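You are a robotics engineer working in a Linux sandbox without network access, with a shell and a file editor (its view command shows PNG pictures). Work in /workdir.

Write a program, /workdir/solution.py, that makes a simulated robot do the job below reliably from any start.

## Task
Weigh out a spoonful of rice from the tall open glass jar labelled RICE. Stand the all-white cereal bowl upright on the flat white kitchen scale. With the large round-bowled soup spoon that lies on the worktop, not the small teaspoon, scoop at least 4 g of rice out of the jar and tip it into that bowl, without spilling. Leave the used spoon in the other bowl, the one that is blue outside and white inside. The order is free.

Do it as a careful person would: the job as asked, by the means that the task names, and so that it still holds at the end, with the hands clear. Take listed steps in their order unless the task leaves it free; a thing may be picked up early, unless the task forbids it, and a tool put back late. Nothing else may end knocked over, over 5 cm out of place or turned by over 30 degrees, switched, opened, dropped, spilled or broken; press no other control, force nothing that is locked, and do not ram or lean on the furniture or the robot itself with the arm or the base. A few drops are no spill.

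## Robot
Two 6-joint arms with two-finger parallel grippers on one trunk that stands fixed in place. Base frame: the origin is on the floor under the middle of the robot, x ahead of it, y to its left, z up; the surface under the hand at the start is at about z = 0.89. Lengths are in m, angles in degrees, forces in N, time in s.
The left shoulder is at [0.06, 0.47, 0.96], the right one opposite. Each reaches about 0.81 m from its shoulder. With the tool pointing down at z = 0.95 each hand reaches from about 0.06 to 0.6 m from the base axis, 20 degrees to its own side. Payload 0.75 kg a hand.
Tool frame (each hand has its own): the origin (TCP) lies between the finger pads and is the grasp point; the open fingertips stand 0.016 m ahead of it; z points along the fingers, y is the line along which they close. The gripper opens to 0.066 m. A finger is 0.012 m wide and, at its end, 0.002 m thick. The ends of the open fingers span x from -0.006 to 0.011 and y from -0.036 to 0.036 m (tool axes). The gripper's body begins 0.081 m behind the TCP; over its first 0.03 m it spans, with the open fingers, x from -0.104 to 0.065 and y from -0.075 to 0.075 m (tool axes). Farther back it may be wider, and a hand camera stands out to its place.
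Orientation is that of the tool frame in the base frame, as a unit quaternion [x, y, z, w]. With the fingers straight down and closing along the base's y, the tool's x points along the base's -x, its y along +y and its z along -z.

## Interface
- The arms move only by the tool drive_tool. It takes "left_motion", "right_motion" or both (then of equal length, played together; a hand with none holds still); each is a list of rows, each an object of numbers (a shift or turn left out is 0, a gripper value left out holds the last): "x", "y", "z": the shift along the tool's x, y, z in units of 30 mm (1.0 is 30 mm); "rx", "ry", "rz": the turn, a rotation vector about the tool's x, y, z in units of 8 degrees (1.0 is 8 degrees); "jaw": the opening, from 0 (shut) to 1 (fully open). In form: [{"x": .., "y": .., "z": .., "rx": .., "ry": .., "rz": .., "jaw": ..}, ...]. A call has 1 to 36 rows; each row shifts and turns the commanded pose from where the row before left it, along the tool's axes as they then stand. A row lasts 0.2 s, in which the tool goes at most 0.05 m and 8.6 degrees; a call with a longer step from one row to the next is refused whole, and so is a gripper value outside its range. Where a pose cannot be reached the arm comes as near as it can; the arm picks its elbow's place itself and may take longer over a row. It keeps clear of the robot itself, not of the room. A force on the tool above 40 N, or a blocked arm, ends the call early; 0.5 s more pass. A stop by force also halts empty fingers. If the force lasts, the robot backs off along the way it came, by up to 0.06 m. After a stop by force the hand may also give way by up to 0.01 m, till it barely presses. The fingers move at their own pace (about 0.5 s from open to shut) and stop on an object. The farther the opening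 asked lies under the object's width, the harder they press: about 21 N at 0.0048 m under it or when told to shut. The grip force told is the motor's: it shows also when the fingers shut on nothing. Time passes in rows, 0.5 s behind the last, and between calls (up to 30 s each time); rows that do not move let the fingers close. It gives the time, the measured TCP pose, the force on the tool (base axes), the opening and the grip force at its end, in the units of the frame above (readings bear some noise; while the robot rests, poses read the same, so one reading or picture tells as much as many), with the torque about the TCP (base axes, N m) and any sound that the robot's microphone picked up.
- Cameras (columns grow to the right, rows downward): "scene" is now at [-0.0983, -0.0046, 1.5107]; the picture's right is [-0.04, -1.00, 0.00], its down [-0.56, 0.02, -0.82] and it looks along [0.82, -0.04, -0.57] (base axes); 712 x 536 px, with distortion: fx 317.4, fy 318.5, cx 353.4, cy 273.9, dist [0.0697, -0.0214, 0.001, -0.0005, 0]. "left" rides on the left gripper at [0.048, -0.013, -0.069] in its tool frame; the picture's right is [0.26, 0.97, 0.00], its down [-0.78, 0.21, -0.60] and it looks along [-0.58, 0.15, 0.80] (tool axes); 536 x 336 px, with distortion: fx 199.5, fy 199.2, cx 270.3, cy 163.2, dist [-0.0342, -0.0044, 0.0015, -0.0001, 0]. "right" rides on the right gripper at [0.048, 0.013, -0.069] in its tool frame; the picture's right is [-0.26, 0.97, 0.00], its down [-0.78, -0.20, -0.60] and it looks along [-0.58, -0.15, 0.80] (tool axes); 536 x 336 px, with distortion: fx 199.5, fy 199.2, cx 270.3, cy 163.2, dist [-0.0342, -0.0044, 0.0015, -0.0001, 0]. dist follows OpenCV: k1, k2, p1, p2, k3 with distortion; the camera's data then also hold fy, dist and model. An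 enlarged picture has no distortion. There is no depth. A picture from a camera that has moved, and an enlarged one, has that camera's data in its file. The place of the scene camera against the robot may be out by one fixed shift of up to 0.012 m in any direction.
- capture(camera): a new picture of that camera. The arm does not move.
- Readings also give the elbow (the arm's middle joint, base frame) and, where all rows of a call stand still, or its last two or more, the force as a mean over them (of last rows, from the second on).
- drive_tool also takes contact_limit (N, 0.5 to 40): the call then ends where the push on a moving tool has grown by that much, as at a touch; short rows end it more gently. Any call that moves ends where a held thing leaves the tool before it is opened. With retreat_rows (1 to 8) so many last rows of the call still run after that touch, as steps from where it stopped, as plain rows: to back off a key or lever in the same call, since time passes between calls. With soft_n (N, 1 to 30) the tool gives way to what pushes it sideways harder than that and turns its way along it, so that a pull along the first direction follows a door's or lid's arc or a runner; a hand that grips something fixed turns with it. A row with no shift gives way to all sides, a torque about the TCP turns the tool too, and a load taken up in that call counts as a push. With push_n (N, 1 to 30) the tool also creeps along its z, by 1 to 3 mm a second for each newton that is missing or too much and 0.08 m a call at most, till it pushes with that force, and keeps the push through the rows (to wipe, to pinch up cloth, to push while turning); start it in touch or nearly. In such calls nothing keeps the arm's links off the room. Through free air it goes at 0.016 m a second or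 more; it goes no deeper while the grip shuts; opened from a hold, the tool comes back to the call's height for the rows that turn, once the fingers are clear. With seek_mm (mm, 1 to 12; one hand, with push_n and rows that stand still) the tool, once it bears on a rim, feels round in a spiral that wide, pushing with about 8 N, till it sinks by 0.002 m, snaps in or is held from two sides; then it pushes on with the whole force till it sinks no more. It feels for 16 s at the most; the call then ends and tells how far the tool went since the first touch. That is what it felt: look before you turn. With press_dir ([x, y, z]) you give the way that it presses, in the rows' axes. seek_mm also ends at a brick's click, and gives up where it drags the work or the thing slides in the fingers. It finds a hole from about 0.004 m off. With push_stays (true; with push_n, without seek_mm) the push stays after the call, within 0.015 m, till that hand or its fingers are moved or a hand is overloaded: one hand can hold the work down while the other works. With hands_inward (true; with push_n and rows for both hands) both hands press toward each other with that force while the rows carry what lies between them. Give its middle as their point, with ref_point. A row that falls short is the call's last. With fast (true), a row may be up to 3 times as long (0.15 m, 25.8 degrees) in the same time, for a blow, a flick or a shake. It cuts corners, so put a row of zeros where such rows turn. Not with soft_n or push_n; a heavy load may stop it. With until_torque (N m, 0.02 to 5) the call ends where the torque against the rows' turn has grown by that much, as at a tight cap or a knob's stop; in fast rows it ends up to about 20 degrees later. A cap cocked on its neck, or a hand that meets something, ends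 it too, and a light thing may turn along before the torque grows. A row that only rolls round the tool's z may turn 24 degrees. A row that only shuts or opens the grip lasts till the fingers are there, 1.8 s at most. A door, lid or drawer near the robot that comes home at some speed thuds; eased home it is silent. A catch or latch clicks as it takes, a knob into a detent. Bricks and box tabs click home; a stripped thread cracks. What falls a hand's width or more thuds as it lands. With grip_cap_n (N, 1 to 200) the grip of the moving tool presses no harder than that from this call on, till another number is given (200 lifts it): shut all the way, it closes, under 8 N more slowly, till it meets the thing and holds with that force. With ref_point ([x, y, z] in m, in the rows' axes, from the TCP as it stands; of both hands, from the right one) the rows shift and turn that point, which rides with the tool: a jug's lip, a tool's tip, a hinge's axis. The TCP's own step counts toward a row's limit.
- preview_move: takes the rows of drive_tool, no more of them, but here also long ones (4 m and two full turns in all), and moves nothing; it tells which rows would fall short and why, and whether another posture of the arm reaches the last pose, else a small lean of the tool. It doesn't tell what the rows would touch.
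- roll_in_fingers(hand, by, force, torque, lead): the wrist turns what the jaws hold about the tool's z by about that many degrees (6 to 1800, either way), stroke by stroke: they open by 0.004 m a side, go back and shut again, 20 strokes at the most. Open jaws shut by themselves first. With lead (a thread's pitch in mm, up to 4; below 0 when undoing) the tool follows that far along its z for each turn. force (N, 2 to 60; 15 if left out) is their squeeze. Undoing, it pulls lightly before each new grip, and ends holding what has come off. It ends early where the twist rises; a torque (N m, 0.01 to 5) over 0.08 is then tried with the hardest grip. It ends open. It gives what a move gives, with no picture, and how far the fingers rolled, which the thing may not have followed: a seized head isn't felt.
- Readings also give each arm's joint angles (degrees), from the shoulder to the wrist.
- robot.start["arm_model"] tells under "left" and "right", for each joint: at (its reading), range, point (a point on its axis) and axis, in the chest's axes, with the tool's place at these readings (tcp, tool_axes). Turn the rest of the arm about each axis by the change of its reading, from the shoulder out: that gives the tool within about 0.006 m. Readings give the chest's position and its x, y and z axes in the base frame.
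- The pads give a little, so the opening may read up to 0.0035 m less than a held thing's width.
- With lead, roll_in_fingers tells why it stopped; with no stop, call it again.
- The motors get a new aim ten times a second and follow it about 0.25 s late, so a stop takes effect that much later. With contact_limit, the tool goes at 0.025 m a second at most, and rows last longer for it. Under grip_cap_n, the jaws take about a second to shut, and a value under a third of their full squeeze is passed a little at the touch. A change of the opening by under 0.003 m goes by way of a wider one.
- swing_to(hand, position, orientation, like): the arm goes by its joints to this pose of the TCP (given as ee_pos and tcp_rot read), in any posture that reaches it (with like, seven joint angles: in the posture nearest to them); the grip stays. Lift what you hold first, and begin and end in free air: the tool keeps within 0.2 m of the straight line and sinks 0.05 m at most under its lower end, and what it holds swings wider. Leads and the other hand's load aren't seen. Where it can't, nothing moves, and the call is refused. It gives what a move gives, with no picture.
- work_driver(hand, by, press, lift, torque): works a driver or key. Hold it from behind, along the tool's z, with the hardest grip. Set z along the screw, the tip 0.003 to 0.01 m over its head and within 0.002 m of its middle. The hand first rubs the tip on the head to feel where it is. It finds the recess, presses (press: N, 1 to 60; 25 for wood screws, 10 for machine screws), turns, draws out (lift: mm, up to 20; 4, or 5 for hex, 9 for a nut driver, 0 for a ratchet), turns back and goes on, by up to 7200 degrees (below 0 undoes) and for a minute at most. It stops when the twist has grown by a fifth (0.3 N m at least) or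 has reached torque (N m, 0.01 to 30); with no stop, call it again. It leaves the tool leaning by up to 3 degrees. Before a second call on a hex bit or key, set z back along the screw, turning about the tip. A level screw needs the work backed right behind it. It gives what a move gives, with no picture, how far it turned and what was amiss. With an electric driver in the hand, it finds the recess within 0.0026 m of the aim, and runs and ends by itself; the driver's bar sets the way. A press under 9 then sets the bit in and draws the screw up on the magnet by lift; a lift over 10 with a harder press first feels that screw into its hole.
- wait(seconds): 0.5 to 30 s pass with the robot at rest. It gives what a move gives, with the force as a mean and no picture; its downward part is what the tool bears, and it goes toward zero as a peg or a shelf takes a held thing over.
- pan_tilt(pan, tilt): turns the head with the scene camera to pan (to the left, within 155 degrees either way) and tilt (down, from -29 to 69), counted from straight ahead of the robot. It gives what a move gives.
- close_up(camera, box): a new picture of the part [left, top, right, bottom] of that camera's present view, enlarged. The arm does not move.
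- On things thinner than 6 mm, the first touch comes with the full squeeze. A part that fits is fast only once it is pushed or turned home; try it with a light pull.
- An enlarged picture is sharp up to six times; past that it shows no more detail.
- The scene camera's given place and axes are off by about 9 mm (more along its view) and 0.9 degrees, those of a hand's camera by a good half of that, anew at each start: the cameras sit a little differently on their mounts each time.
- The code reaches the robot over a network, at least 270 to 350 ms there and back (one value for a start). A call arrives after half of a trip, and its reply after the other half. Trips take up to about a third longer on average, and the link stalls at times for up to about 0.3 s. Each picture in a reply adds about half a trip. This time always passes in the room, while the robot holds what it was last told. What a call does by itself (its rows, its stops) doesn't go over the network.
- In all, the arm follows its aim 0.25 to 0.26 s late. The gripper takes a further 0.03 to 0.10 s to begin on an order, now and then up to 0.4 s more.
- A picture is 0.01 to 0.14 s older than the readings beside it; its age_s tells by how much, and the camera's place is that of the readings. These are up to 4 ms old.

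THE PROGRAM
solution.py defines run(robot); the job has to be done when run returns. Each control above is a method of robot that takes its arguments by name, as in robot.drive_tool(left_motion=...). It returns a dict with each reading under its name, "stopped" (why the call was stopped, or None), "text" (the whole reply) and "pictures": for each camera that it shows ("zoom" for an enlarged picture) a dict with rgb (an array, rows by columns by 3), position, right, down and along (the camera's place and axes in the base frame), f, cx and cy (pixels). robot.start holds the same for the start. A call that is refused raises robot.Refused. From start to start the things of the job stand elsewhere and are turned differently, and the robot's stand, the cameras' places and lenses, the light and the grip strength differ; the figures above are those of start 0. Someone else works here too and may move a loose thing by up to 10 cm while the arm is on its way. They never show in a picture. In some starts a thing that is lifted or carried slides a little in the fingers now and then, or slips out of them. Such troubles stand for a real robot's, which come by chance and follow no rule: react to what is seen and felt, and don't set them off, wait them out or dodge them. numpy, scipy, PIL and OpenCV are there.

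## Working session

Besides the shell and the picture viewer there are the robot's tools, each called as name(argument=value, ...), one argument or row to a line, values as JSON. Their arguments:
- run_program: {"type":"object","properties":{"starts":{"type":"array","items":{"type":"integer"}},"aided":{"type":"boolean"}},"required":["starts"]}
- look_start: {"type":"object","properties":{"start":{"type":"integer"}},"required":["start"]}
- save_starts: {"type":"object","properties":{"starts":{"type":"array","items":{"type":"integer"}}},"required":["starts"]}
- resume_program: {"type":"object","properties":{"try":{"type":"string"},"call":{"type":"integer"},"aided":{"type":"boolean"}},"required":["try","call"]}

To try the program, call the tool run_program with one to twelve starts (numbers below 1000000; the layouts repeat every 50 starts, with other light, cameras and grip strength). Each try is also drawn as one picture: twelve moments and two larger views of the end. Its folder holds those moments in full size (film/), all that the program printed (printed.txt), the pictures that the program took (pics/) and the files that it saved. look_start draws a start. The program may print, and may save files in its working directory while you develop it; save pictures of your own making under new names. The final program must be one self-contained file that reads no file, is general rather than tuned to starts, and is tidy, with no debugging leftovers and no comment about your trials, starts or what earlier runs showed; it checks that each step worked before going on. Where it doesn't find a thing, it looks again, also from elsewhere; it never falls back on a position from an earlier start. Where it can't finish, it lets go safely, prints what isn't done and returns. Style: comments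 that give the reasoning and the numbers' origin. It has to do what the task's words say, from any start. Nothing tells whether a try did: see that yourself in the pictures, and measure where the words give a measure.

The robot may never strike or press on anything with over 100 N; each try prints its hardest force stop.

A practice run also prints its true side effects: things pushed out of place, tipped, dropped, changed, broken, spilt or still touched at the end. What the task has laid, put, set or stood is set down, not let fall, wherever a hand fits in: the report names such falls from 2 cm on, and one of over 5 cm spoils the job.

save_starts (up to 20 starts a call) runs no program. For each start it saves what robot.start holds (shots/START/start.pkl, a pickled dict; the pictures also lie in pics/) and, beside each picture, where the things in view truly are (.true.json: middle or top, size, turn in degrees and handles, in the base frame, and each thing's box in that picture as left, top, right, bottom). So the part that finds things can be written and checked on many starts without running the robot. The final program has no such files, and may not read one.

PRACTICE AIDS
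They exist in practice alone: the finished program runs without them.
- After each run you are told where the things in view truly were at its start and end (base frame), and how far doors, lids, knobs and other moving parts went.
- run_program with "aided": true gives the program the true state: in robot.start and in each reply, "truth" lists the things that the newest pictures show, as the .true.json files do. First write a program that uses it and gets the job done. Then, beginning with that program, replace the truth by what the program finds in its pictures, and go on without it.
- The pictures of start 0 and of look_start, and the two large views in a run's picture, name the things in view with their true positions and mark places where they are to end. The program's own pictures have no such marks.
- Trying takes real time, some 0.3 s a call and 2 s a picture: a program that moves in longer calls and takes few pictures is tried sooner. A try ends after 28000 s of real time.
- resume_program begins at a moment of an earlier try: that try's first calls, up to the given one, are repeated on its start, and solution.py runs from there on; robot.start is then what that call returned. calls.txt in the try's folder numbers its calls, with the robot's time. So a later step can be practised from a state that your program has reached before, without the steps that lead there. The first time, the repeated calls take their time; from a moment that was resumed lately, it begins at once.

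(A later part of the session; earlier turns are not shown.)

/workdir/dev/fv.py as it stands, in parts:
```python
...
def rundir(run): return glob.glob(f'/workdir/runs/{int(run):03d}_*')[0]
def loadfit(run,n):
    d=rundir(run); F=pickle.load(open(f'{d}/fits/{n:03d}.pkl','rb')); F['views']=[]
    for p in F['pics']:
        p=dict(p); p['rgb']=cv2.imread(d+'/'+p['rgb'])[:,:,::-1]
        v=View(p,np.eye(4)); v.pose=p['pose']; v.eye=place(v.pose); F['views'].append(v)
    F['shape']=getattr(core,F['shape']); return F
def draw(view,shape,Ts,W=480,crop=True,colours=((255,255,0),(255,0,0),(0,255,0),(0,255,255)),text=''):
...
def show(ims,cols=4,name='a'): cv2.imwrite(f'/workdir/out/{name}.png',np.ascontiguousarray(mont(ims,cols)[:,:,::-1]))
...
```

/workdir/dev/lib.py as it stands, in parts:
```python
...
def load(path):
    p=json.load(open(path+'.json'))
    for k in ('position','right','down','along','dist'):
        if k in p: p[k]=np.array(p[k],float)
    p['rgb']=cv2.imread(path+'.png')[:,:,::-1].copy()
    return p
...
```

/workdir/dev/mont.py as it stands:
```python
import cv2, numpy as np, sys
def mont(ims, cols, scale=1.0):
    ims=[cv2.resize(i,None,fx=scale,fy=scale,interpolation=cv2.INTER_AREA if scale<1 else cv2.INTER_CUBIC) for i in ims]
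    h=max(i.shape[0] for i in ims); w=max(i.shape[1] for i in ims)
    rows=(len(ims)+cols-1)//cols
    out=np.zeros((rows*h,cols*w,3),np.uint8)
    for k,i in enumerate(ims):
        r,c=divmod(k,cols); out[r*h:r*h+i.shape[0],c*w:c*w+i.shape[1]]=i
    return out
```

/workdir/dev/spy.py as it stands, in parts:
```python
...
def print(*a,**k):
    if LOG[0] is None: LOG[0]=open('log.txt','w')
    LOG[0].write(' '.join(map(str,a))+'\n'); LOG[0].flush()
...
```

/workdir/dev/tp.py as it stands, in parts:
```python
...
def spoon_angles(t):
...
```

```bash
cd /workdir; cat > dev/lg.sh <<'EOF'
# lg.sh RUN START from to : compact log
f=$(ls -d /workdir/runs/$(printf %03d $1)_start$2)/log.txt
sed -E 's/\[ +/[/g; s/ +\]/]/g; s/  +/ /g; s/\.( |\])/\1/g; s/(stand_bowl_on_scale|take_spoon)\///; s/\/(glide\/)?drive//; s/\/travel\/swing/~/; s/_shape//; s/ [0-9.]+s$//; s/ at \[[^]]*\]//; s/ (left|right) \[/ [/; s/sup ([0-9.]+)( [0-9.]+)*/\1/; s/([0-9][0-9])\.[0-9]/\1/g' $f | sed -n "${3:-1},${4:-999}p" | cut -c1-170
EOF
sh dev/lg.sh 20 105 | tail -14; echo; sh dev/lg.sh 20 106 | grep -A12 -m1 pinch; echo; sh dev/lg.sh 20 110 | tail -14
```

```text
F14 find_white_bowl/find/search bowl ['scene'] 0.59 moved [-40 -71 0] err [6 3.6 -18] rot [0 0]
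F15 find_white_bowl/find/search bowl ['scene'] 0.91 moved [4.6 -3.4 -5.7] err [10 0.1 -23] rot [0.7 -0.3]
F16 weigh/read_scale display ['scene'] 0.95 moved [18 -3.1 -19]
F17 find/search spoon ['scene'] 0.70 moved [69 -32 0] err [-12 -9 0] rot [0 0 0.6]
F18 find/search spoon ['scene'] 0.82 moved [13 5.8 -13] err [0.8 -3.3 -13] rot [-1.6 -1.2 -0.3]
 [39] t=74 pinch_spoon/set_jaw [271 601 1196] q[-42 -25 90 14 101 -38] F[1.1 0.8 1] gap 66 
 [40] t=77 pinch_spoon~ [441 309 966] q[23 -8 130 -4 12 4] F[2.3 -0.8 7.1] gap 66 
F19 pinch_spoon/steer spoon ['left'] 0.50 moved [10 18 3.4] err [-3.9 9.3 3.4] rot [-6.8 -6.6 2.1]
 [42] t=80 pinch_spoon/reach [445 313 950] q[21 -6 133 20 5 -17] F[2.9 0.5 5.5] gap 66 
 [43] t=81 pinch_spoon/reach [446 314 948] q[21 -6 134 26 4 -23] F[2 2.2 6.5] gap 66 
 [44] t=82 pinch_spoon/reach [446 316 947] q[21 -6 134 32 4 -30] F[3.3 0.9 4.8] gap 66 
F20 pinch_spoon/steer spoon ['left'] 0.55 moved [5.3 8.4 0.3] err [1.4 17 3.7] rot [-6.3 -2.6 4.6]
>> Setback: the left arm doesn't follow its aim
 [46] t=86 set_jaw [446 316 946] q[21 -6 134 35 3 -32] F[2.6 1.9 4.2] gap 40 

 [40] t=76 pinch_spoon/set_jaw [270 601 1196] q[-42 -25 90 14 101 -38] F[2.1 1.6 1] gap 66 
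 [41] t=78 pinch_spoon~ [380 380 967] q[-10 -3 124 50 70 -114] F[1.6 2.2 8.2] gap 66 
F19 pinch_spoon/steer spoon ['left'] 0.54 moved [3.6 4.9 -14] err [-4.2 3.1 -14] rot [-2.7 1 -0.4]
 [43] t=82 pinch_spoon/reach [385 382 918] q[-10 6 125 51 66 -120] F[2 0.5 7] gap 66 
F20 pinch_spoon/steer spoon ['left'] 0.50 moved [3.1 -13 -3] err [-1.1 -10 -17] rot [-4.1 -3 -1.8]
 [45] t=85 pinch_spoon/reach [392 375 902] q[-10 10 124 56 66 -126] F[-25 8.2 24] gap 34 
 [46] t=86 pinch_spoon/reach [393 374 903] q[-10 11 124 55 66 -126] F[2.4 0 2.4] gap 37 stopped in row 2 (left hand): the force on the tool passed its limit at 41 N (the 
>> Setback: the left arm was stopped: stopped in row 2 (left hand): the force on the tool passed its limit at 41 N (the readings are from after the stop); the commanded p
 [47] t=89 set_jaw [393 374 903] q[-10 11 124 56 66 -126] F[1.8 0.3 1.6] gap 39 
 [48] t=91 glide [387 376 959] q[-10 3 121 51 74 -116] F[0.1 -2.1 -10] gap 39 
 [49] t=92 survey/park~ [272 -602 1194] q[-42 -25 90 13 101 -38] F[1.2 -0.6 -3.7] gap 33 
 [50] t=94 survey/park~ [274 602 1189] q[-43 -24 91 14 100 -39] F[2 0.6 -9.7] gap 39 
F21 survey/find/search scale ['scene'] 0.70 moved [-104 -18 0] err [-2.6 1.2 0] rot [0 0 0.5]

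 [15] t=29 reach [480 -266 984] q[26 12 90 -0 63 -91] F[-14 -7.4 -5.1] gap 45 
F10 steer bowl ['right'] 0.42 moved [12 9.1 0.6] err [-12 -2.1 1.4] rot [2.6 2.2]
 [17] t=32 reach [502 -250 947] q[27 19 87 -1 60 -90] F[-14 -7.4 -2.6] gap 45 
 [18] t=34 grip/set_jaw [505 -249 949] q[27 19 86 -1 59 -90] F[-9.6 -5.7 0.3] gap 2.9 
 [19] t=36 reach [502 -249 984] q[27 19 80 -1 68 -90] F[-0.2 -0.8 -12] gap 2.9 
 [20] t=38 reach [507 -249 1000] q[27 18 79 -1 68 -90] F[4 1.6 -8.1] gap 2.9 
 [21] t=42 reach [433 19 1001] q[53 46 31 -1 84 -90] F[-21 -28 -12] gap 2.9 
F11 search scale ['scene'] 0.51 moved [-51 44 0] err [0.1 14 0] rot [0 0 -0]
F12 search scale ['scene'] 0.82 moved [14 1.5 -20] err [14 16 -20] rot [0.5 -0.9 0.8]
F13 steer bowl ['right'] 0.59 moved [5.4 4.6 -10] err [-0.5 -1.8 -7] rot [-1.1 -2.1]
>> Setback: a move is out of the right arm's reach
 [25] t=50 press_down [433 21 968] q[53 46 38 -1 78 -90] F[20 27 9.1] gap 2.9 
 [26] t=53 press_down [433 21 968] q[53 46 38 -1 78 -90] F[19 26 8.6] gap 2.8 
 [27] t=56 set_jaw [433 21 968] q[53 46 38 -1 78 -90] F[6.8 8.6 4.4] gap 39 
```

```bash
cd /workdir; sh dev/lg.sh 20 103 | grep -v survey | sed -n '/take_spoon\|pinch/,$p' | head -70
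```

```text
 [61] t=108 pinch_spoon/set_jaw [270 601 1196] q[-42 -25 90 13 101 -38] F[0.5 -0.4 0] gap 65 
 [62] t=110 pinch_spoon~ [467 375 965] q[-7 14 102 48 74 -111] F[2.6 0.9 6.3] gap 65 
F29 pinch_spoon/steer spoon ['left'] 0.49 moved [12 19 -9.4] err [8.2 2.2 -9.4] rot [-1.8 -1.1 4.7]
 [64] t=113 pinch_spoon/reach [479 394 921] q[-10 21 101 50 73 -117] F[-14 -2.7 2.4] gap 65 
F30 pinch_spoon/steer spoon ['left'] 0.48 moved [3 -11 -3] err [11 -9 -12] rot [-4 -1.8 5.3]
 [66] t=117 pinch_spoon/reach [483 382 905] q[-8 24 101 51 71 -116] F[-3.5 6.2 13] gap 34 
 [67] t=118 pinch_spoon/reach [483 382 905] q[-8 24 101 51 71 -116] F[-14 3.6 14] gap 35 
 [68] t=119 pinch_spoon/reach [483 382 904] q[-8 24 101 51 71 -116] F[-7.2 6.9 23] gap 35 
 [69] t=122 pinch_spoon/press_down [482 382 905] q[-8 24 101 51 72 -114] F[0 4.6 9.2] gap 36 
 [70] t=124 pinch_spoon/grip/set_jaw [481 380 904] q[-8 24 101 50 72 -114] F[2.7 3.1 8.6] gap 8.0 
 [71] t=126 glide [477 377 955] q[-7 19 97 48 79 -106] F[-0.8 -0.1 -9] gap 7.9 
 [72] t=128 park/carry~ [474 377 1009] q[-7 12 96 47 79 -106] F[16 2.1 0.5] gap 7.9 
 [73] t=130 park/carry~ [321 528 1156] q[-12 -38 111 0 70 0] F[3.1 2.9 -8.2] gap 7.9 
 [74] t=132 post_second_eye/set_jaw [272 -601 1195] q[-43 -25 90 14 101 -38] F[4.8 -3 5.3] gap 65 
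 [75] t=134 post_second_eye~ [443 -274 1199] q[-0 5 88 78 90 73] F[-16 -1.9 -7] gap 65 
F31 post_second_eye/calibrate ring ['scene'] 0.91 moved [-0.9 -0.6 1.1] err [-3.9 -9.9 1.1] rot [1 1.8]
F32 post_second_eye/calibrate bowl ['scene'] 0.91 moved [-2.7 0.1 2.7] err [3.8 -9.4 2.7] rot [0.3 2]
F33 post_second_eye/calibrate bowl ['scene'] 0.79 moved [-1.6 -0.5 1.3] err [-5.1 -8.7 1.3] rot [0 1.6]
F34 post_second_eye/calibrate ring ['right'] 0.82 moved [5.1 16 40] err [2.1 7.4 40] rot [3.6 -3]
F35 post_second_eye/calibrate bowl ['right'] 0.71 moved [-15 26 22] err [-9.1 17 22] rot [4.4 -3.5]
F36 post_second_eye/calibrate bowl ['right'] 0.65 moved [-0.1 14 27] err [-3.5 5.8 27] rot [4.3 -2.5]
 [84] t=148 scoop/carry~ [289 268 1120] q[41 -33 117 0 59 0] F[-0.4 1.9 5.4] gap 7.4 
F37 scoop/must_see_hold/see_hold/spoon_at ring ['scene', 'right'] 0.83 moved [-0 -0 0] err [-2.9 -2.4 0] rot [0 0]
F38 scoop/must_see_hold/see_hold/spoon_at held_spoon ['scene', 'right'] 0.72 moved [-13 11 -23] err [-2.9 -3.1 -0.5] rot [-2.8 -4.7 -5.2]
 [87] t=153 scoop/reach [309 233 1149] q[45 -12 87 -3 88 12] F[-7.1 7.6 -11] gap 7.4 
F39 scoop/see_hold/spoon_at ring ['scene', 'right'] 0.87 moved [-0.1 -0 0] err [-3 -2.5 0] rot [0 0]
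F40 scoop/see_hold/spoon_at held_spoon ['scene', 'right'] 0.68 moved [4.2 1.3 5.2] err [-3.4 -2.4 0.6] rot [-2.9 -2 -1.9]
 [90] t=157 scoop/reach [307 239 1137] q[42 -15 93 2 83 7] F[8.5 -8.8 8.4] gap 7.4 
 [91] t=160 scoop [332 226 1108] q[41 1 80 1 98 6] F[-10 9.3 -9.5] gap 7.4 
F41 scoop/see_hold/spoon_at ring ['scene', 'right'] 0.83 moved [0.2 0 0] err [-2.9 -2.5 0] rot [0 0]
F42 scoop/see_hold/spoon_at held_spoon ['scene', 'right'] 0.62 moved [-0 0.3 1.7] err [-2 -2.4 -0.8] rot [-4.2 -1.9 -2.1]
 [94] t=169 scoop [293 244 1115] q[47 -31 117 -6 55 16] F[8.7 -6.6 6.9] gap 7.7 
 [95] t=171 scoop [295 249 1135] q[46 -33 116 -6 54 17] F[-0.2 -2.7 -6.2] gap 7.7 
 [96] t=176 pour/carry [320 0.5 1131] q[74 22 56 -38 81 69] F[-4.6 20 -11] gap 7.7 
F43 pour/must_see_hold/see_hold/spoon_at bowl ['scene', 'right'] 0.73 moved [-0.5 0.2 0] err [-0.6 -1.1 0] rot [0 0]
F44 pour/must_see_hold/see_hold/spoon_at held_spoon ['scene', 'right'] 0.39 moved [5.2 31 -24] err [-3.3 17 -23] rot [-19 10 -11]
 [99] t=179 pour/must_see_hold [319 -1.2 1150] q[74 23 50 -38 84 66] F[-6 21 -12] gap 7.7 
F45 pour/must_see_hold/see_hold/spoon_at bowl ['scene', 'right'] 0.74 moved [-0.3 -0.2 0] err [-0.9 -1.3 0] rot [0 0]
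F46 pour/must_see_hold/see_hold/spoon_at held_spoon ['scene', 'right'] 0.36 moved [-3.6 32 -8.1] err [-11 19 -5.3] rot [-19 -4.6 -24]
>> Setback: the spoon in the hand isn't to be seen
F55 weigh/read_scale display ['scene'] 0.95 moved [-5.1 1.4 5.4] err [1.4 -9.6 5.4] rot [0 0 1.4]
 [116] t=214 post_second_eye/set_jaw [272 -602 1195] q[-42 -25 90 14 101 -38] F[2 -2.5 1.1] gap 65 
 [117] t=217 post_second_eye~ [443 -274 1199] q[0 5 88 78 90 73] F[-16 -1.8 -6.6] gap 65 
F56 post_second_eye/calibrate ring ['scene'] 0.94 moved [-2.5 -1.2 2.3] err [-5.3 -10 2.3] rot [0.8 1.9]
F57 post_second_eye/calibrate bowl ['scene'] 0.90 moved [-3.3 0.2 3.5] err [3 -9.4 3.5] rot [0.4 1.7]
F58 post_second_eye/calibrate bowl ['scene'] 0.80 moved [-1.1 -0.4 1] err [-4.6 -8.6 1] rot [0.1 1.7]
F59 post_second_eye/calibrate ring ['right'] 0.80 moved [4.8 17 40] err [2 7.7 40] rot [3.9 -2.9]
F60 post_second_eye/calibrate bowl ['right'] 0.70 moved [-15 27 21] err [-9.2 17 21] rot [4.2 -3.8]
F61 post_second_eye/calibrate bowl ['right'] 0.66 moved [-0.3 13 27] err [-3.8 4.9 27] rot [4.3 -2.2]
 [126] t=235 pour/carry [325 123 1146] q[69 1 83 -40 78 74] F[-3.8 12 -9.1] gap 7.7 
 [127] t=238 pour/carry [322 1.5 1130] q[74 22 56 -39 82 68] F[-5.1 20 -11] gap 7.7 
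F62 pour/must_see_hold/see_hold/spoon_at bowl ['scene', 'right'] 0.71 moved [-0.5 0.2 0] err [-1.1 -1 0] rot [0 0]
F63 pour/must_see_hold/see_hold/spoon_at held_spoon ['scene', 'right'] 0.37 moved [7.4 23 -25] err [0.8 10 -20] rot [-17 8.1 -16]
 [130] t=242 pour/must_see_hold [321 0.2 1150] q[74 24 49 -38 86 66] F[-4.6 21 -12] gap 7.7 
F64 pour/must_see_hold/see_hold/spoon_at bowl ['scene', 'right'] 0.75 moved [-0.2 -0.2 0] err [-1.2 -1.2 0] rot [0 0]
F65 pour/must_see_hold/see_hold/spoon_at held_spoon ['scene', 'right'] 0.36 moved [6.5 28 -15] err [0.5 13 -10] rot [-16 2.1 -9.9]
>> Setback: the spoon in the hand isn't to be seen
```

```bash
cd /workdir; sed -i 's/^def rundir(run): .*/def rundir(run):\n    r,_,s=str(run).partition("_"); return glob.glob(f"\/workdir\/runs\/{int(r):03d}_*{s}")[0]/' dev/fv.py; python3 dev/fv.py 20_103 "[38,40,42,44,29,30]" 4 470
```

```text
(no output)
```

View /workdir/out/a.png

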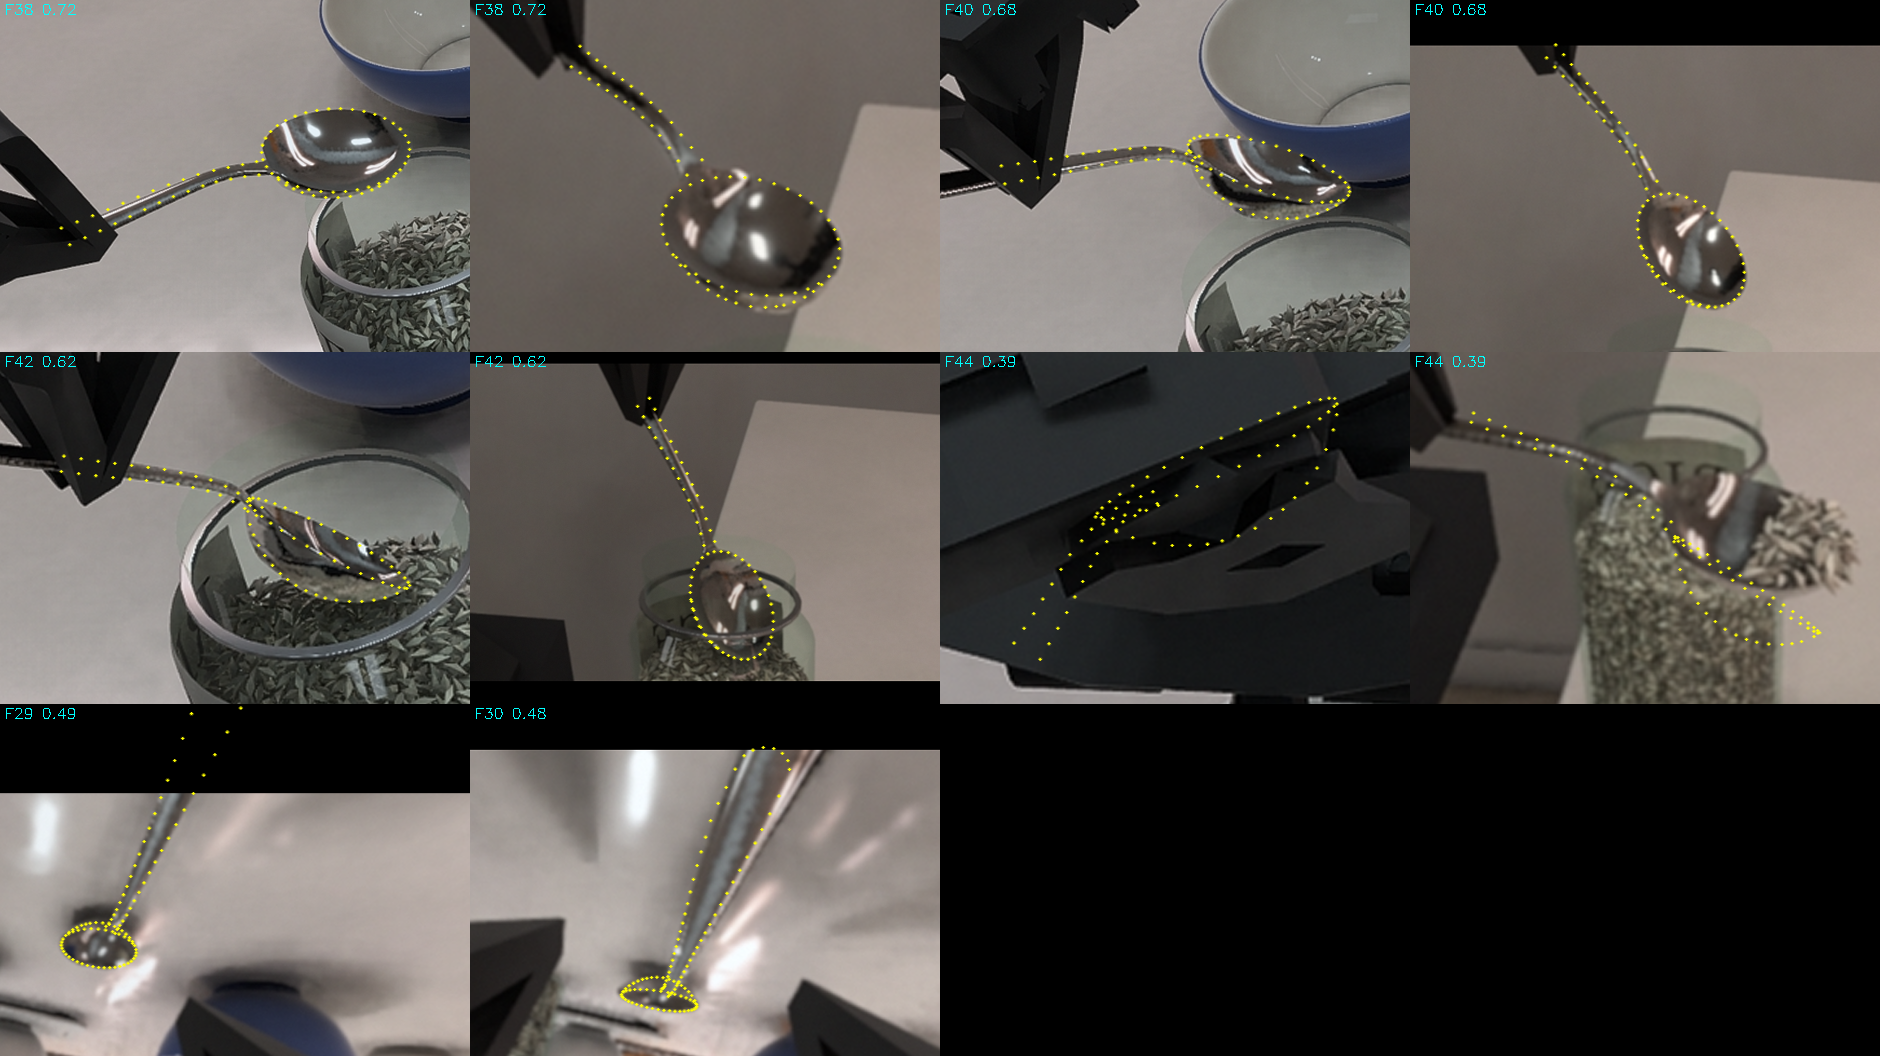

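```bash
cd /workdir/dev; cat > sp.py <<'EOF'
import sys,pickle; from fv import rundir; from tp import spoon_angles; import numpy as np
L=pickle.load(open(rundir(sys.argv[1])+'/log.pkl','rb')); last=None
for l in L[int(sys.argv[2])-1:int(sys.argv[3])]:
    t=[t for t in l['r'].get('truth',[]) if t['name']=='soup spoon']
    if t and t[0]['centre']!=last: last=t[0]['centre']; print(l['n'],l['who'][2:4],last,t[0]['yaw'],*spoon_angles(t[0]))
EOF
python3 sp.py 20_103 70 132; sh lg.sh 20 110 1 20 | tail -12;  python3 - <<'EOF'
from fv import *
ims=[]
for r,n in (('20_103',44),('20_103',46),('20_103',63),('20_103',56),('20_103',57),('20_103',55),('20_110',9),('20_110',10)):
    F=loadfit(r,n); ims.append(draw(F['views'][-1],F['shape'],[F['res'][0][1]][:int(r=='20_110')],470,crop=False,text=f'{r} F{n}'))
show(ims,4)
EOF
```

```text
70 ['take_spoon', 'pinch_spoon'] [0.481, 0.349, 0.9] -90.0 -1.0 0.0
71 ['take_spoon', 'glide'] [0.476, 0.346, 0.948] -91.0 -1.0 0.8
72 ['take_spoon', 'park'] [0.474, 0.346, 1.0] -91.0 2.5 6.5
73 ['take_spoon', 'park'] [0.347, 0.531, 1.134] 10.0 16.8 6.5
74 ['post_second_eye', 'set_jaw'] [0.347, 0.531, 1.136] 10.0 15.5 9.5
75 ['post_second_eye', 'travel'] [0.347, 0.531, 1.137] 11.0 15.5 9.5
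80 ['post_second_eye', 'calibrate'] [0.347, 0.531, 1.138] 11.0 15.5 9.5
84 ['scoop', 'carry'] [0.311, 0.258, 1.096] -43.0 18.2 8.8
85 ['scoop', 'must_see_hold'] [0.311, 0.258, 1.095] -43.0 18.2 8.8
87 ['scoop', 'reach'] [0.327, 0.232, 1.121] -34.0 39.2 8.5
88 ['scoop', 'see_hold'] [0.328, 0.231, 1.121] -33.0 39.2 8.5
89 ['scoop', 'see_hold'] [0.328, 0.231, 1.122] -33.0 37.8 14.5
90 ['scoop', 'reach'] [0.324, 0.236, 1.109] -40.0 38.0 1.2
91 ['scoop', 'glide'] [0.342, 0.228, 1.08] -38.0 54.8 7.0
94 ['scoop', 'glide'] [0.318, 0.238, 1.087] -36.0 20.5 6.5
95 ['scoop', 'glide'] [0.321, 0.242, 1.108] -35.0 16.5 7.5
96 ['pour', 'carry'] [0.354, 0.007, 1.109] -5.0 14.8 8.8
98 ['pour', 'must_see_hold'] [0.354, 0.007, 1.11] -5.0 14.5 9.2
99 ['pour', 'must_see_hold'] [0.352, 0.006, 1.127] -5.0 16.5 4.5
100 ['pour', 'must_see_hold'] [0.352, 0.005, 1.127] -5.0 16.2 5.5
101 ['pour', 'must_see_hold'] [0.352, 0.005, 1.128] -5.0 15.8 7.3
103 ['survey', 'park'] [0.361, 0.404, 1.159] 14.0 16.2 8.2
104 ['survey', 'park'] [0.363, 0.53, 1.163] 19.0 17.2 8.5
105 ['survey', 'turn_head'] [0.364, 0.53, 1.164] 19.0 17.8 7.5
109 ['survey', 'find'] [0.364, 0.53, 1.165] 19.0 17.5 7.8
110 ['survey', 'find'] [0.364, 0.531, 1.165] 19.0 17.2 8.5
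113 ['survey', 'find_white_bowl'] [0.365, 0.531, 1.165] 19.0 17.8 6.8
126 ['pour', 'carry'] [0.359, 0.134, 1.125] 2.0 16.2 10.0
127 ['pour', 'carry'] [0.355, 0.009, 1.107] -5.0 18.0 6.8
128 ['pour', 'must_see_hold'] [0.355, 0.008, 1.107] -5.0 17.8 7.5
129 ['pour', 'must_see_hold'] [0.355, 0.008, 1.108] -5.0 17.5 8.2
130 ['pour', 'must_see_hold'] [0.353, 0.008, 1.126] -5.0 19.8 0.2
131 ['pour', 'must_see_hold'] [0.353, 0.008, 1.127] -5.0 17.2 10.2
132 ['pour', 'must_see_hold'] [0.353, 0.007, 1.127] -5.0 17.8 9.5
F7 survey/find_white_bowl/find/search bowl ['scene'] 0.49 moved [122 249 0] err [-9.8 9.9 0] rot [0 0]
F8 survey/find_white_bowl/find/search bowl ['scene'] 0.78 moved [21 -5.6 -20] err [13 18 -20] rot [1.9 -1.5]
 [12] t=23 set_jaw [271 -602 1194] q[-42 -25 90 13 101 -38] F[3.2 -2.1 3.4] gap 65 
 [13] t=25 travel/swing [428 -285 1028] q[26 -1 99 0 64 -90] F[2.4 1 7.9] gap 65 
F9 steer bowl ['right'] 0.47 moved [39 10 0.8] err [-13 -1.2 0.8] rot [2.5 2.1]
 [15] t=29 reach [480 -266 984] q[26 12 90 -0 63 -91] F[-14 -7.4 -5.1] gap 45 
F10 steer bowl ['right'] 0.42 moved [12 9.1 0.6] err [-12 -2.1 1.4] rot [2.6 2.2]
 [17] t=32 reach [502 -250 947] q[27 19 87 -1 60 -90] F[-14 -7.4 -2.6] gap 45 
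 [18] t=34 grip/set_jaw [505 -249 949] q[27 19 86 -1 59 -90] F[-9.6 -5.7 0.3] gap 2.9 
 [19] t=36 reach [502 -249 984] q[27 19 80 -1 68 -90] F[-0.2 -0.8 -12] gap 2.9 
 [20] t=38 reach [507 -249 1000] q[27 18 79 -1 68 -90] F[4 1.6 -8.1] gap 2.9 
 [21] t=42 reach [433 19 1001] q[53 46 31 -1 84 -90] F[-21 -28 -12] gap 2.9 
```

View /workdir/out/a.png

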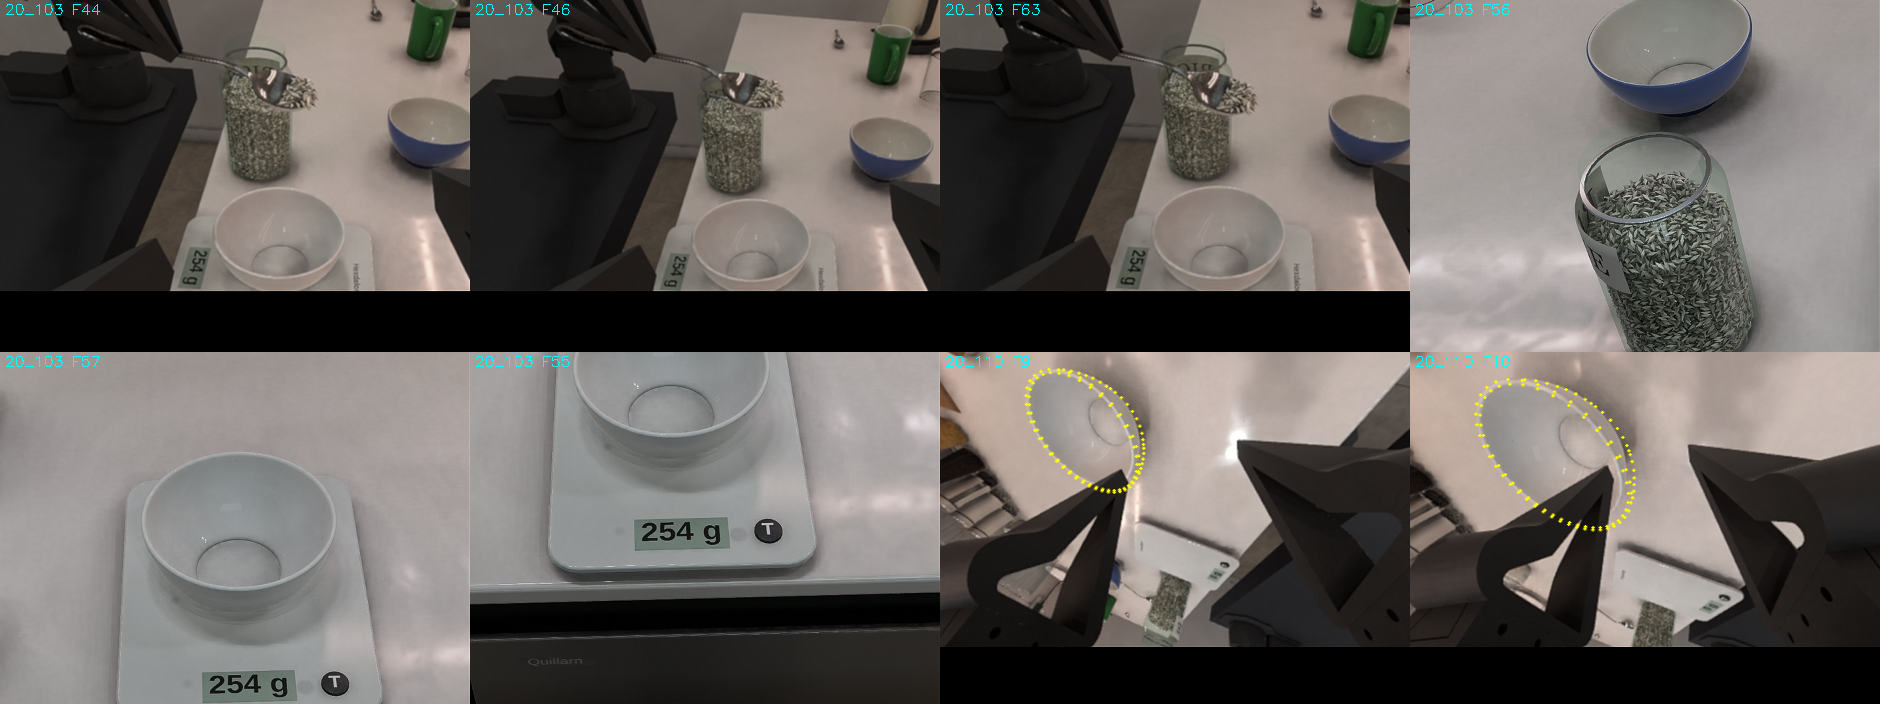

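```bash
cd /workdir/dev; cat src/a_geom.py src/b_things.py
```

```text
"""Weigh out a spoonful of rice.

The right hand stands the white bowl on the scale and then holds its camera as a
second eye beside the scene camera. The left hand takes the soup spoon, scoops,
tips the rice into the bowl till the scale shows enough, and lays the spoon in
the blue bowl.

The arms lie up to 2 cm and 6 degrees from where they are read, so every close
move is steered by pictures taken just before it: the outline of each thing is
fitted to the edges in them. Poses are 4 x 4 matrices in the base frame; lengths
are in m and angles in degrees.
"""
from collections import namedtuple
from itertools import product

import cv2
import numpy as np
from scipy.optimize import least_squares
from scipy.spatial.transform import Rotation

inv, norm = np.linalg.inv, np.linalg.norm
RNG = np.random.default_rng(0)


class Setback(Exception):
    """A step didn't work; after a new look it can be tried again."""


# ---------------------------------------------------------------- geometry

def shift(*xyz):
    T = np.eye(4)
    T[:3, 3] = np.hstack(xyz)
    return T


def rot(axis, degrees=1.0):
    """A turn about "x", "y" or "z", or by a multiple of a rotation vector."""
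    if isinstance(axis, str):
        axis = np.eye(3)["xyz".index(axis)]
    T = np.eye(4)
    T[:3, :3] = Rotation.from_rotvec(np.multiply(axis, degrees), degrees=True).as_matrix()
    return T


def place(T):
    return T[:3, 3]


def turn_of(T):
    return Rotation.from_matrix(T[:3, :3]).as_rotvec(degrees=True)


def apply(T, points):
    return np.asarray(points) @ T[:3, :3].T + T[:3, 3]


def unit(v):
    return v / norm(v, axis=-1, keepdims=True)


def bearing(v):
    return np.degrees(np.arctan2(v[1], v[0]))


def wrap(degrees):
    return (degrees + 180) % 360 - 180


def apart(A, B):
    """The distance between two poses, seen from above."""
    return norm(A[:2, 3] - B[:2, 3])


def blend(A, B, share):
    T = A @ rot(turn_of(inv(A) @ B), share)
    T[:3, 3] = place(A) + share * (place(B) - place(A))
    return T


def between(poses, step, turn):
    """Close-set poses on straight lines through the given ones."""
    out = poses[:1]
    for A, B in zip(poses, poses[1:]):
        n = int(max(norm(place(B) - place(A)) / step, norm(turn_of(inv(A) @ B)) / turn)) + 1
        out += [blend(A, B, (k + 1) / n) for k in range(n)]
    return out


def lattice(xs, ys, zs):
    return np.array(list(product(xs, ys, zs)), float)


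def distance_to(points, posts):
    """Each point's distance to the nearest upright cylinder (x, y, radius, top)."""
    posts = np.reshape(posts, (-1, 4))
    side = norm(points[:, None, :2] - posts[:, :2], axis=2) - posts[:, 2]
    above = points[:, None, 2] - posts[:, 3]
    outside = np.hypot(np.maximum(side, 0), np.maximum(above, 0))
    return (outside + np.minimum(np.maximum(side, above), 0)).min(1, initial=1.0)


# -------------------------------------------------------------- the things
# Sizes are measured on the things. A shape is a function of the eye's place in
# the thing's frame; it gives the edges seen from there as rows of a point and
# a direction.

TABLE = 0.89

# Bowls: the origin is the middle of the rim.
BOWL_HEIGHT, BOWL_RADIUS = 0.061, 0.0641
BOWL_WALL = ((0.0650, 0), (0.0634, -0.010), (0.0590, -0.022), (0.0508, -0.036), (0.040, -0.047), (0.030, -0.054))

# Jar: its glass mouth is nearly invisible, so the origin is the middle of the
# wire ring round its neck. The rice lies 0.05 m under the mouth.
RING_HEIGHT, RING_RADIUS = 0.1425, 0.0363
MOUTH_OVER_RING, MOUTH_RADIUS = 0.0155, 0.0325
JAR_RADIUS, JAR_TOP = 0.045, TABLE + RING_HEIGHT + MOUTH_OVER_RING

# Scale: the origin is the middle of the pan; the display lies toward -x.
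SCALE_HEIGHT, SCALE_FRONT, DISPLAY_X = 0.018, -0.128, -0.104

# Spoon: the origin is the middle of its dish at rim level, x points to the tip.
# The handle is given as x, z and half its width.
DISH = np.array([0.024, 0.0225, 0.0135])
HANDLE = np.array([(-0.025, 0.0010, 0.0034), (-0.034, 0.0023, 0.0026), (-0.044, 0.0033, 0.0026),
                   (-0.058, 0.0019, 0.0027), (-0.078, -0.0023, 0.0035), (-0.098, -0.0059, 0.0044),
                   (-0.115, -0.0101, 0.0054), (-0.132, -0.0121, 0.0059), (-0.147, -0.0111, 0.0048)])
SPOON_POINTS = np.r_[lattice((-0.015, 0.02), (-0.018, 0.018), (-0.008,)), lattice((-0.05, -0.1, -0.15), (0,), (-0.01,))]


def ring(radius, z=0.0):
    a = np.linspace(0, 2 * np.pi, 48, endpoint=False)
    return np.c_[radius * np.cos(a), radius * np.sin(a), np.full(48, z)]


def line(points, step, closed=False):
    """Evenly spaced edge points along a line."""
    if closed:
        points = np.r_[points, points[:1]]
    s = np.r_[0, np.cumsum(norm(np.diff(points, axis=0), axis=1))]
    t = np.linspace(0, s[-1], round(s[-1] / step) + 2)
    p = np.column_stack([np.interp(t, s, column) for column in points.T])
    return np.c_[(p[1:] + p[:-1]) / 2, unit(np.diff(p, axis=0))]


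def silhouette(points, eye, step):
    """The outline of a convex body."""
    ahead = unit(points.mean(0) - eye)
    right, down = np.linalg.svd(ahead[None])[2][1:]
    rays = points - eye
    flat = np.c_[rays @ right, rays @ down] / (rays @ ahead)[:, None]
    hull = cv2.convexHull(np.float32(1000 * flat), returnPoints=False)[:, 0]
    return line(points[hull], step, closed=True)


def strip(middle, eye, half_width, half_height):
    """Both edges of a rod with an oval cross-section."""
    across = unit(np.cross(middle[:, :3] - eye, middle[:, 3:]))
    level = (across * unit(np.cross((0, 0, 1), middle[:, 3:]))).sum(1) ** 2
    half = np.sqrt(half_width ** 2 * level + half_height ** 2 * (1 - level))[:, None]
    return np.vstack([np.c_[middle[:, :3] + side * half * across, middle[:, 3:]] for side in (1, -1)])


def bowl_shape(eye):
    wall = silhouette(np.vstack([ring(r, z) for r, z in BOWL_WALL]), eye, 0.008)
    return np.r_[strip(line(ring(BOWL_RADIUS), 0.01, closed=True), eye, 0.0011, 0.0011), wall[wall[:, 2] < -0.004]]


def ring_shape(eye):
    return strip(line(ring(RING_RADIUS), 0.005, closed=True), eye, 0.0012, 0.0012)


def jar_shape(eye):
    """The ring, and the sides and foot of the rice under it."""
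    rice = silhouette(np.r_[ring(0.042, -0.035), ring(0.042, 0.004 - RING_HEIGHT)], eye, 0.005)
    return np.r_[ring_shape(eye), rice[rice[:, 2] < -0.037]]


def display_shape(eye):
    """The display and the tare button beside it."""
    display = lattice((-0.012, 0.012), (-0.030, 0.030), (0,))[[0, 1, 3, 2]] + (DISPLAY_X, 0, 0)
    button = ring(0.009, 0.002) + (DISPLAY_X, -0.055, 0)
    return np.r_[line(display, 0.004, closed=True), line(button, 0.003, closed=True)]


def scale_shape(eye):
    corners = np.vstack([ring(0.02) + c for c in lattice((SCALE_FRONT + 0.02, 0.072), (-0.065, 0.065), (-0.001,))])
    return np.r_[display_shape(eye), silhouette(corners, eye, 0.014)]


def spoon_shape(eye):
    dish = np.vstack([ring(np.sqrt(1 - k ** 1.3), -k) for k in (0, 0.2, 0.45, 0.7, 0.9, 0.99)]) * DISH
    outer, rim = silhouette(dish, eye, 0.004), line(dish[:48], 0.004, closed=True)
    inner = rim[norm(rim[:, None, :3] - outer[:, :3], axis=2).min(1) > 0.003]
    middle = line(np.insert(HANDLE[:, :2], 1, 0, axis=1), 0.005)
    sides = strip(middle, eye, np.interp(-middle[:, 0], -HANDLE[:, 0], HANDLE[:, 2]), 0.0012)
    end = line(ring(HANDLE[-1, 2])[14:35] + np.insert(HANDLE[-1, :2], 1, 0), 0.002)
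    return np.r_[outer, inner, sides, end]


def held_spoon_shape(eye):
    """The part of the spoon that lies ahead of the fingers."""
    edges = spoon_shape(eye)
    return edges[edges[:, 0] > -0.09]
```

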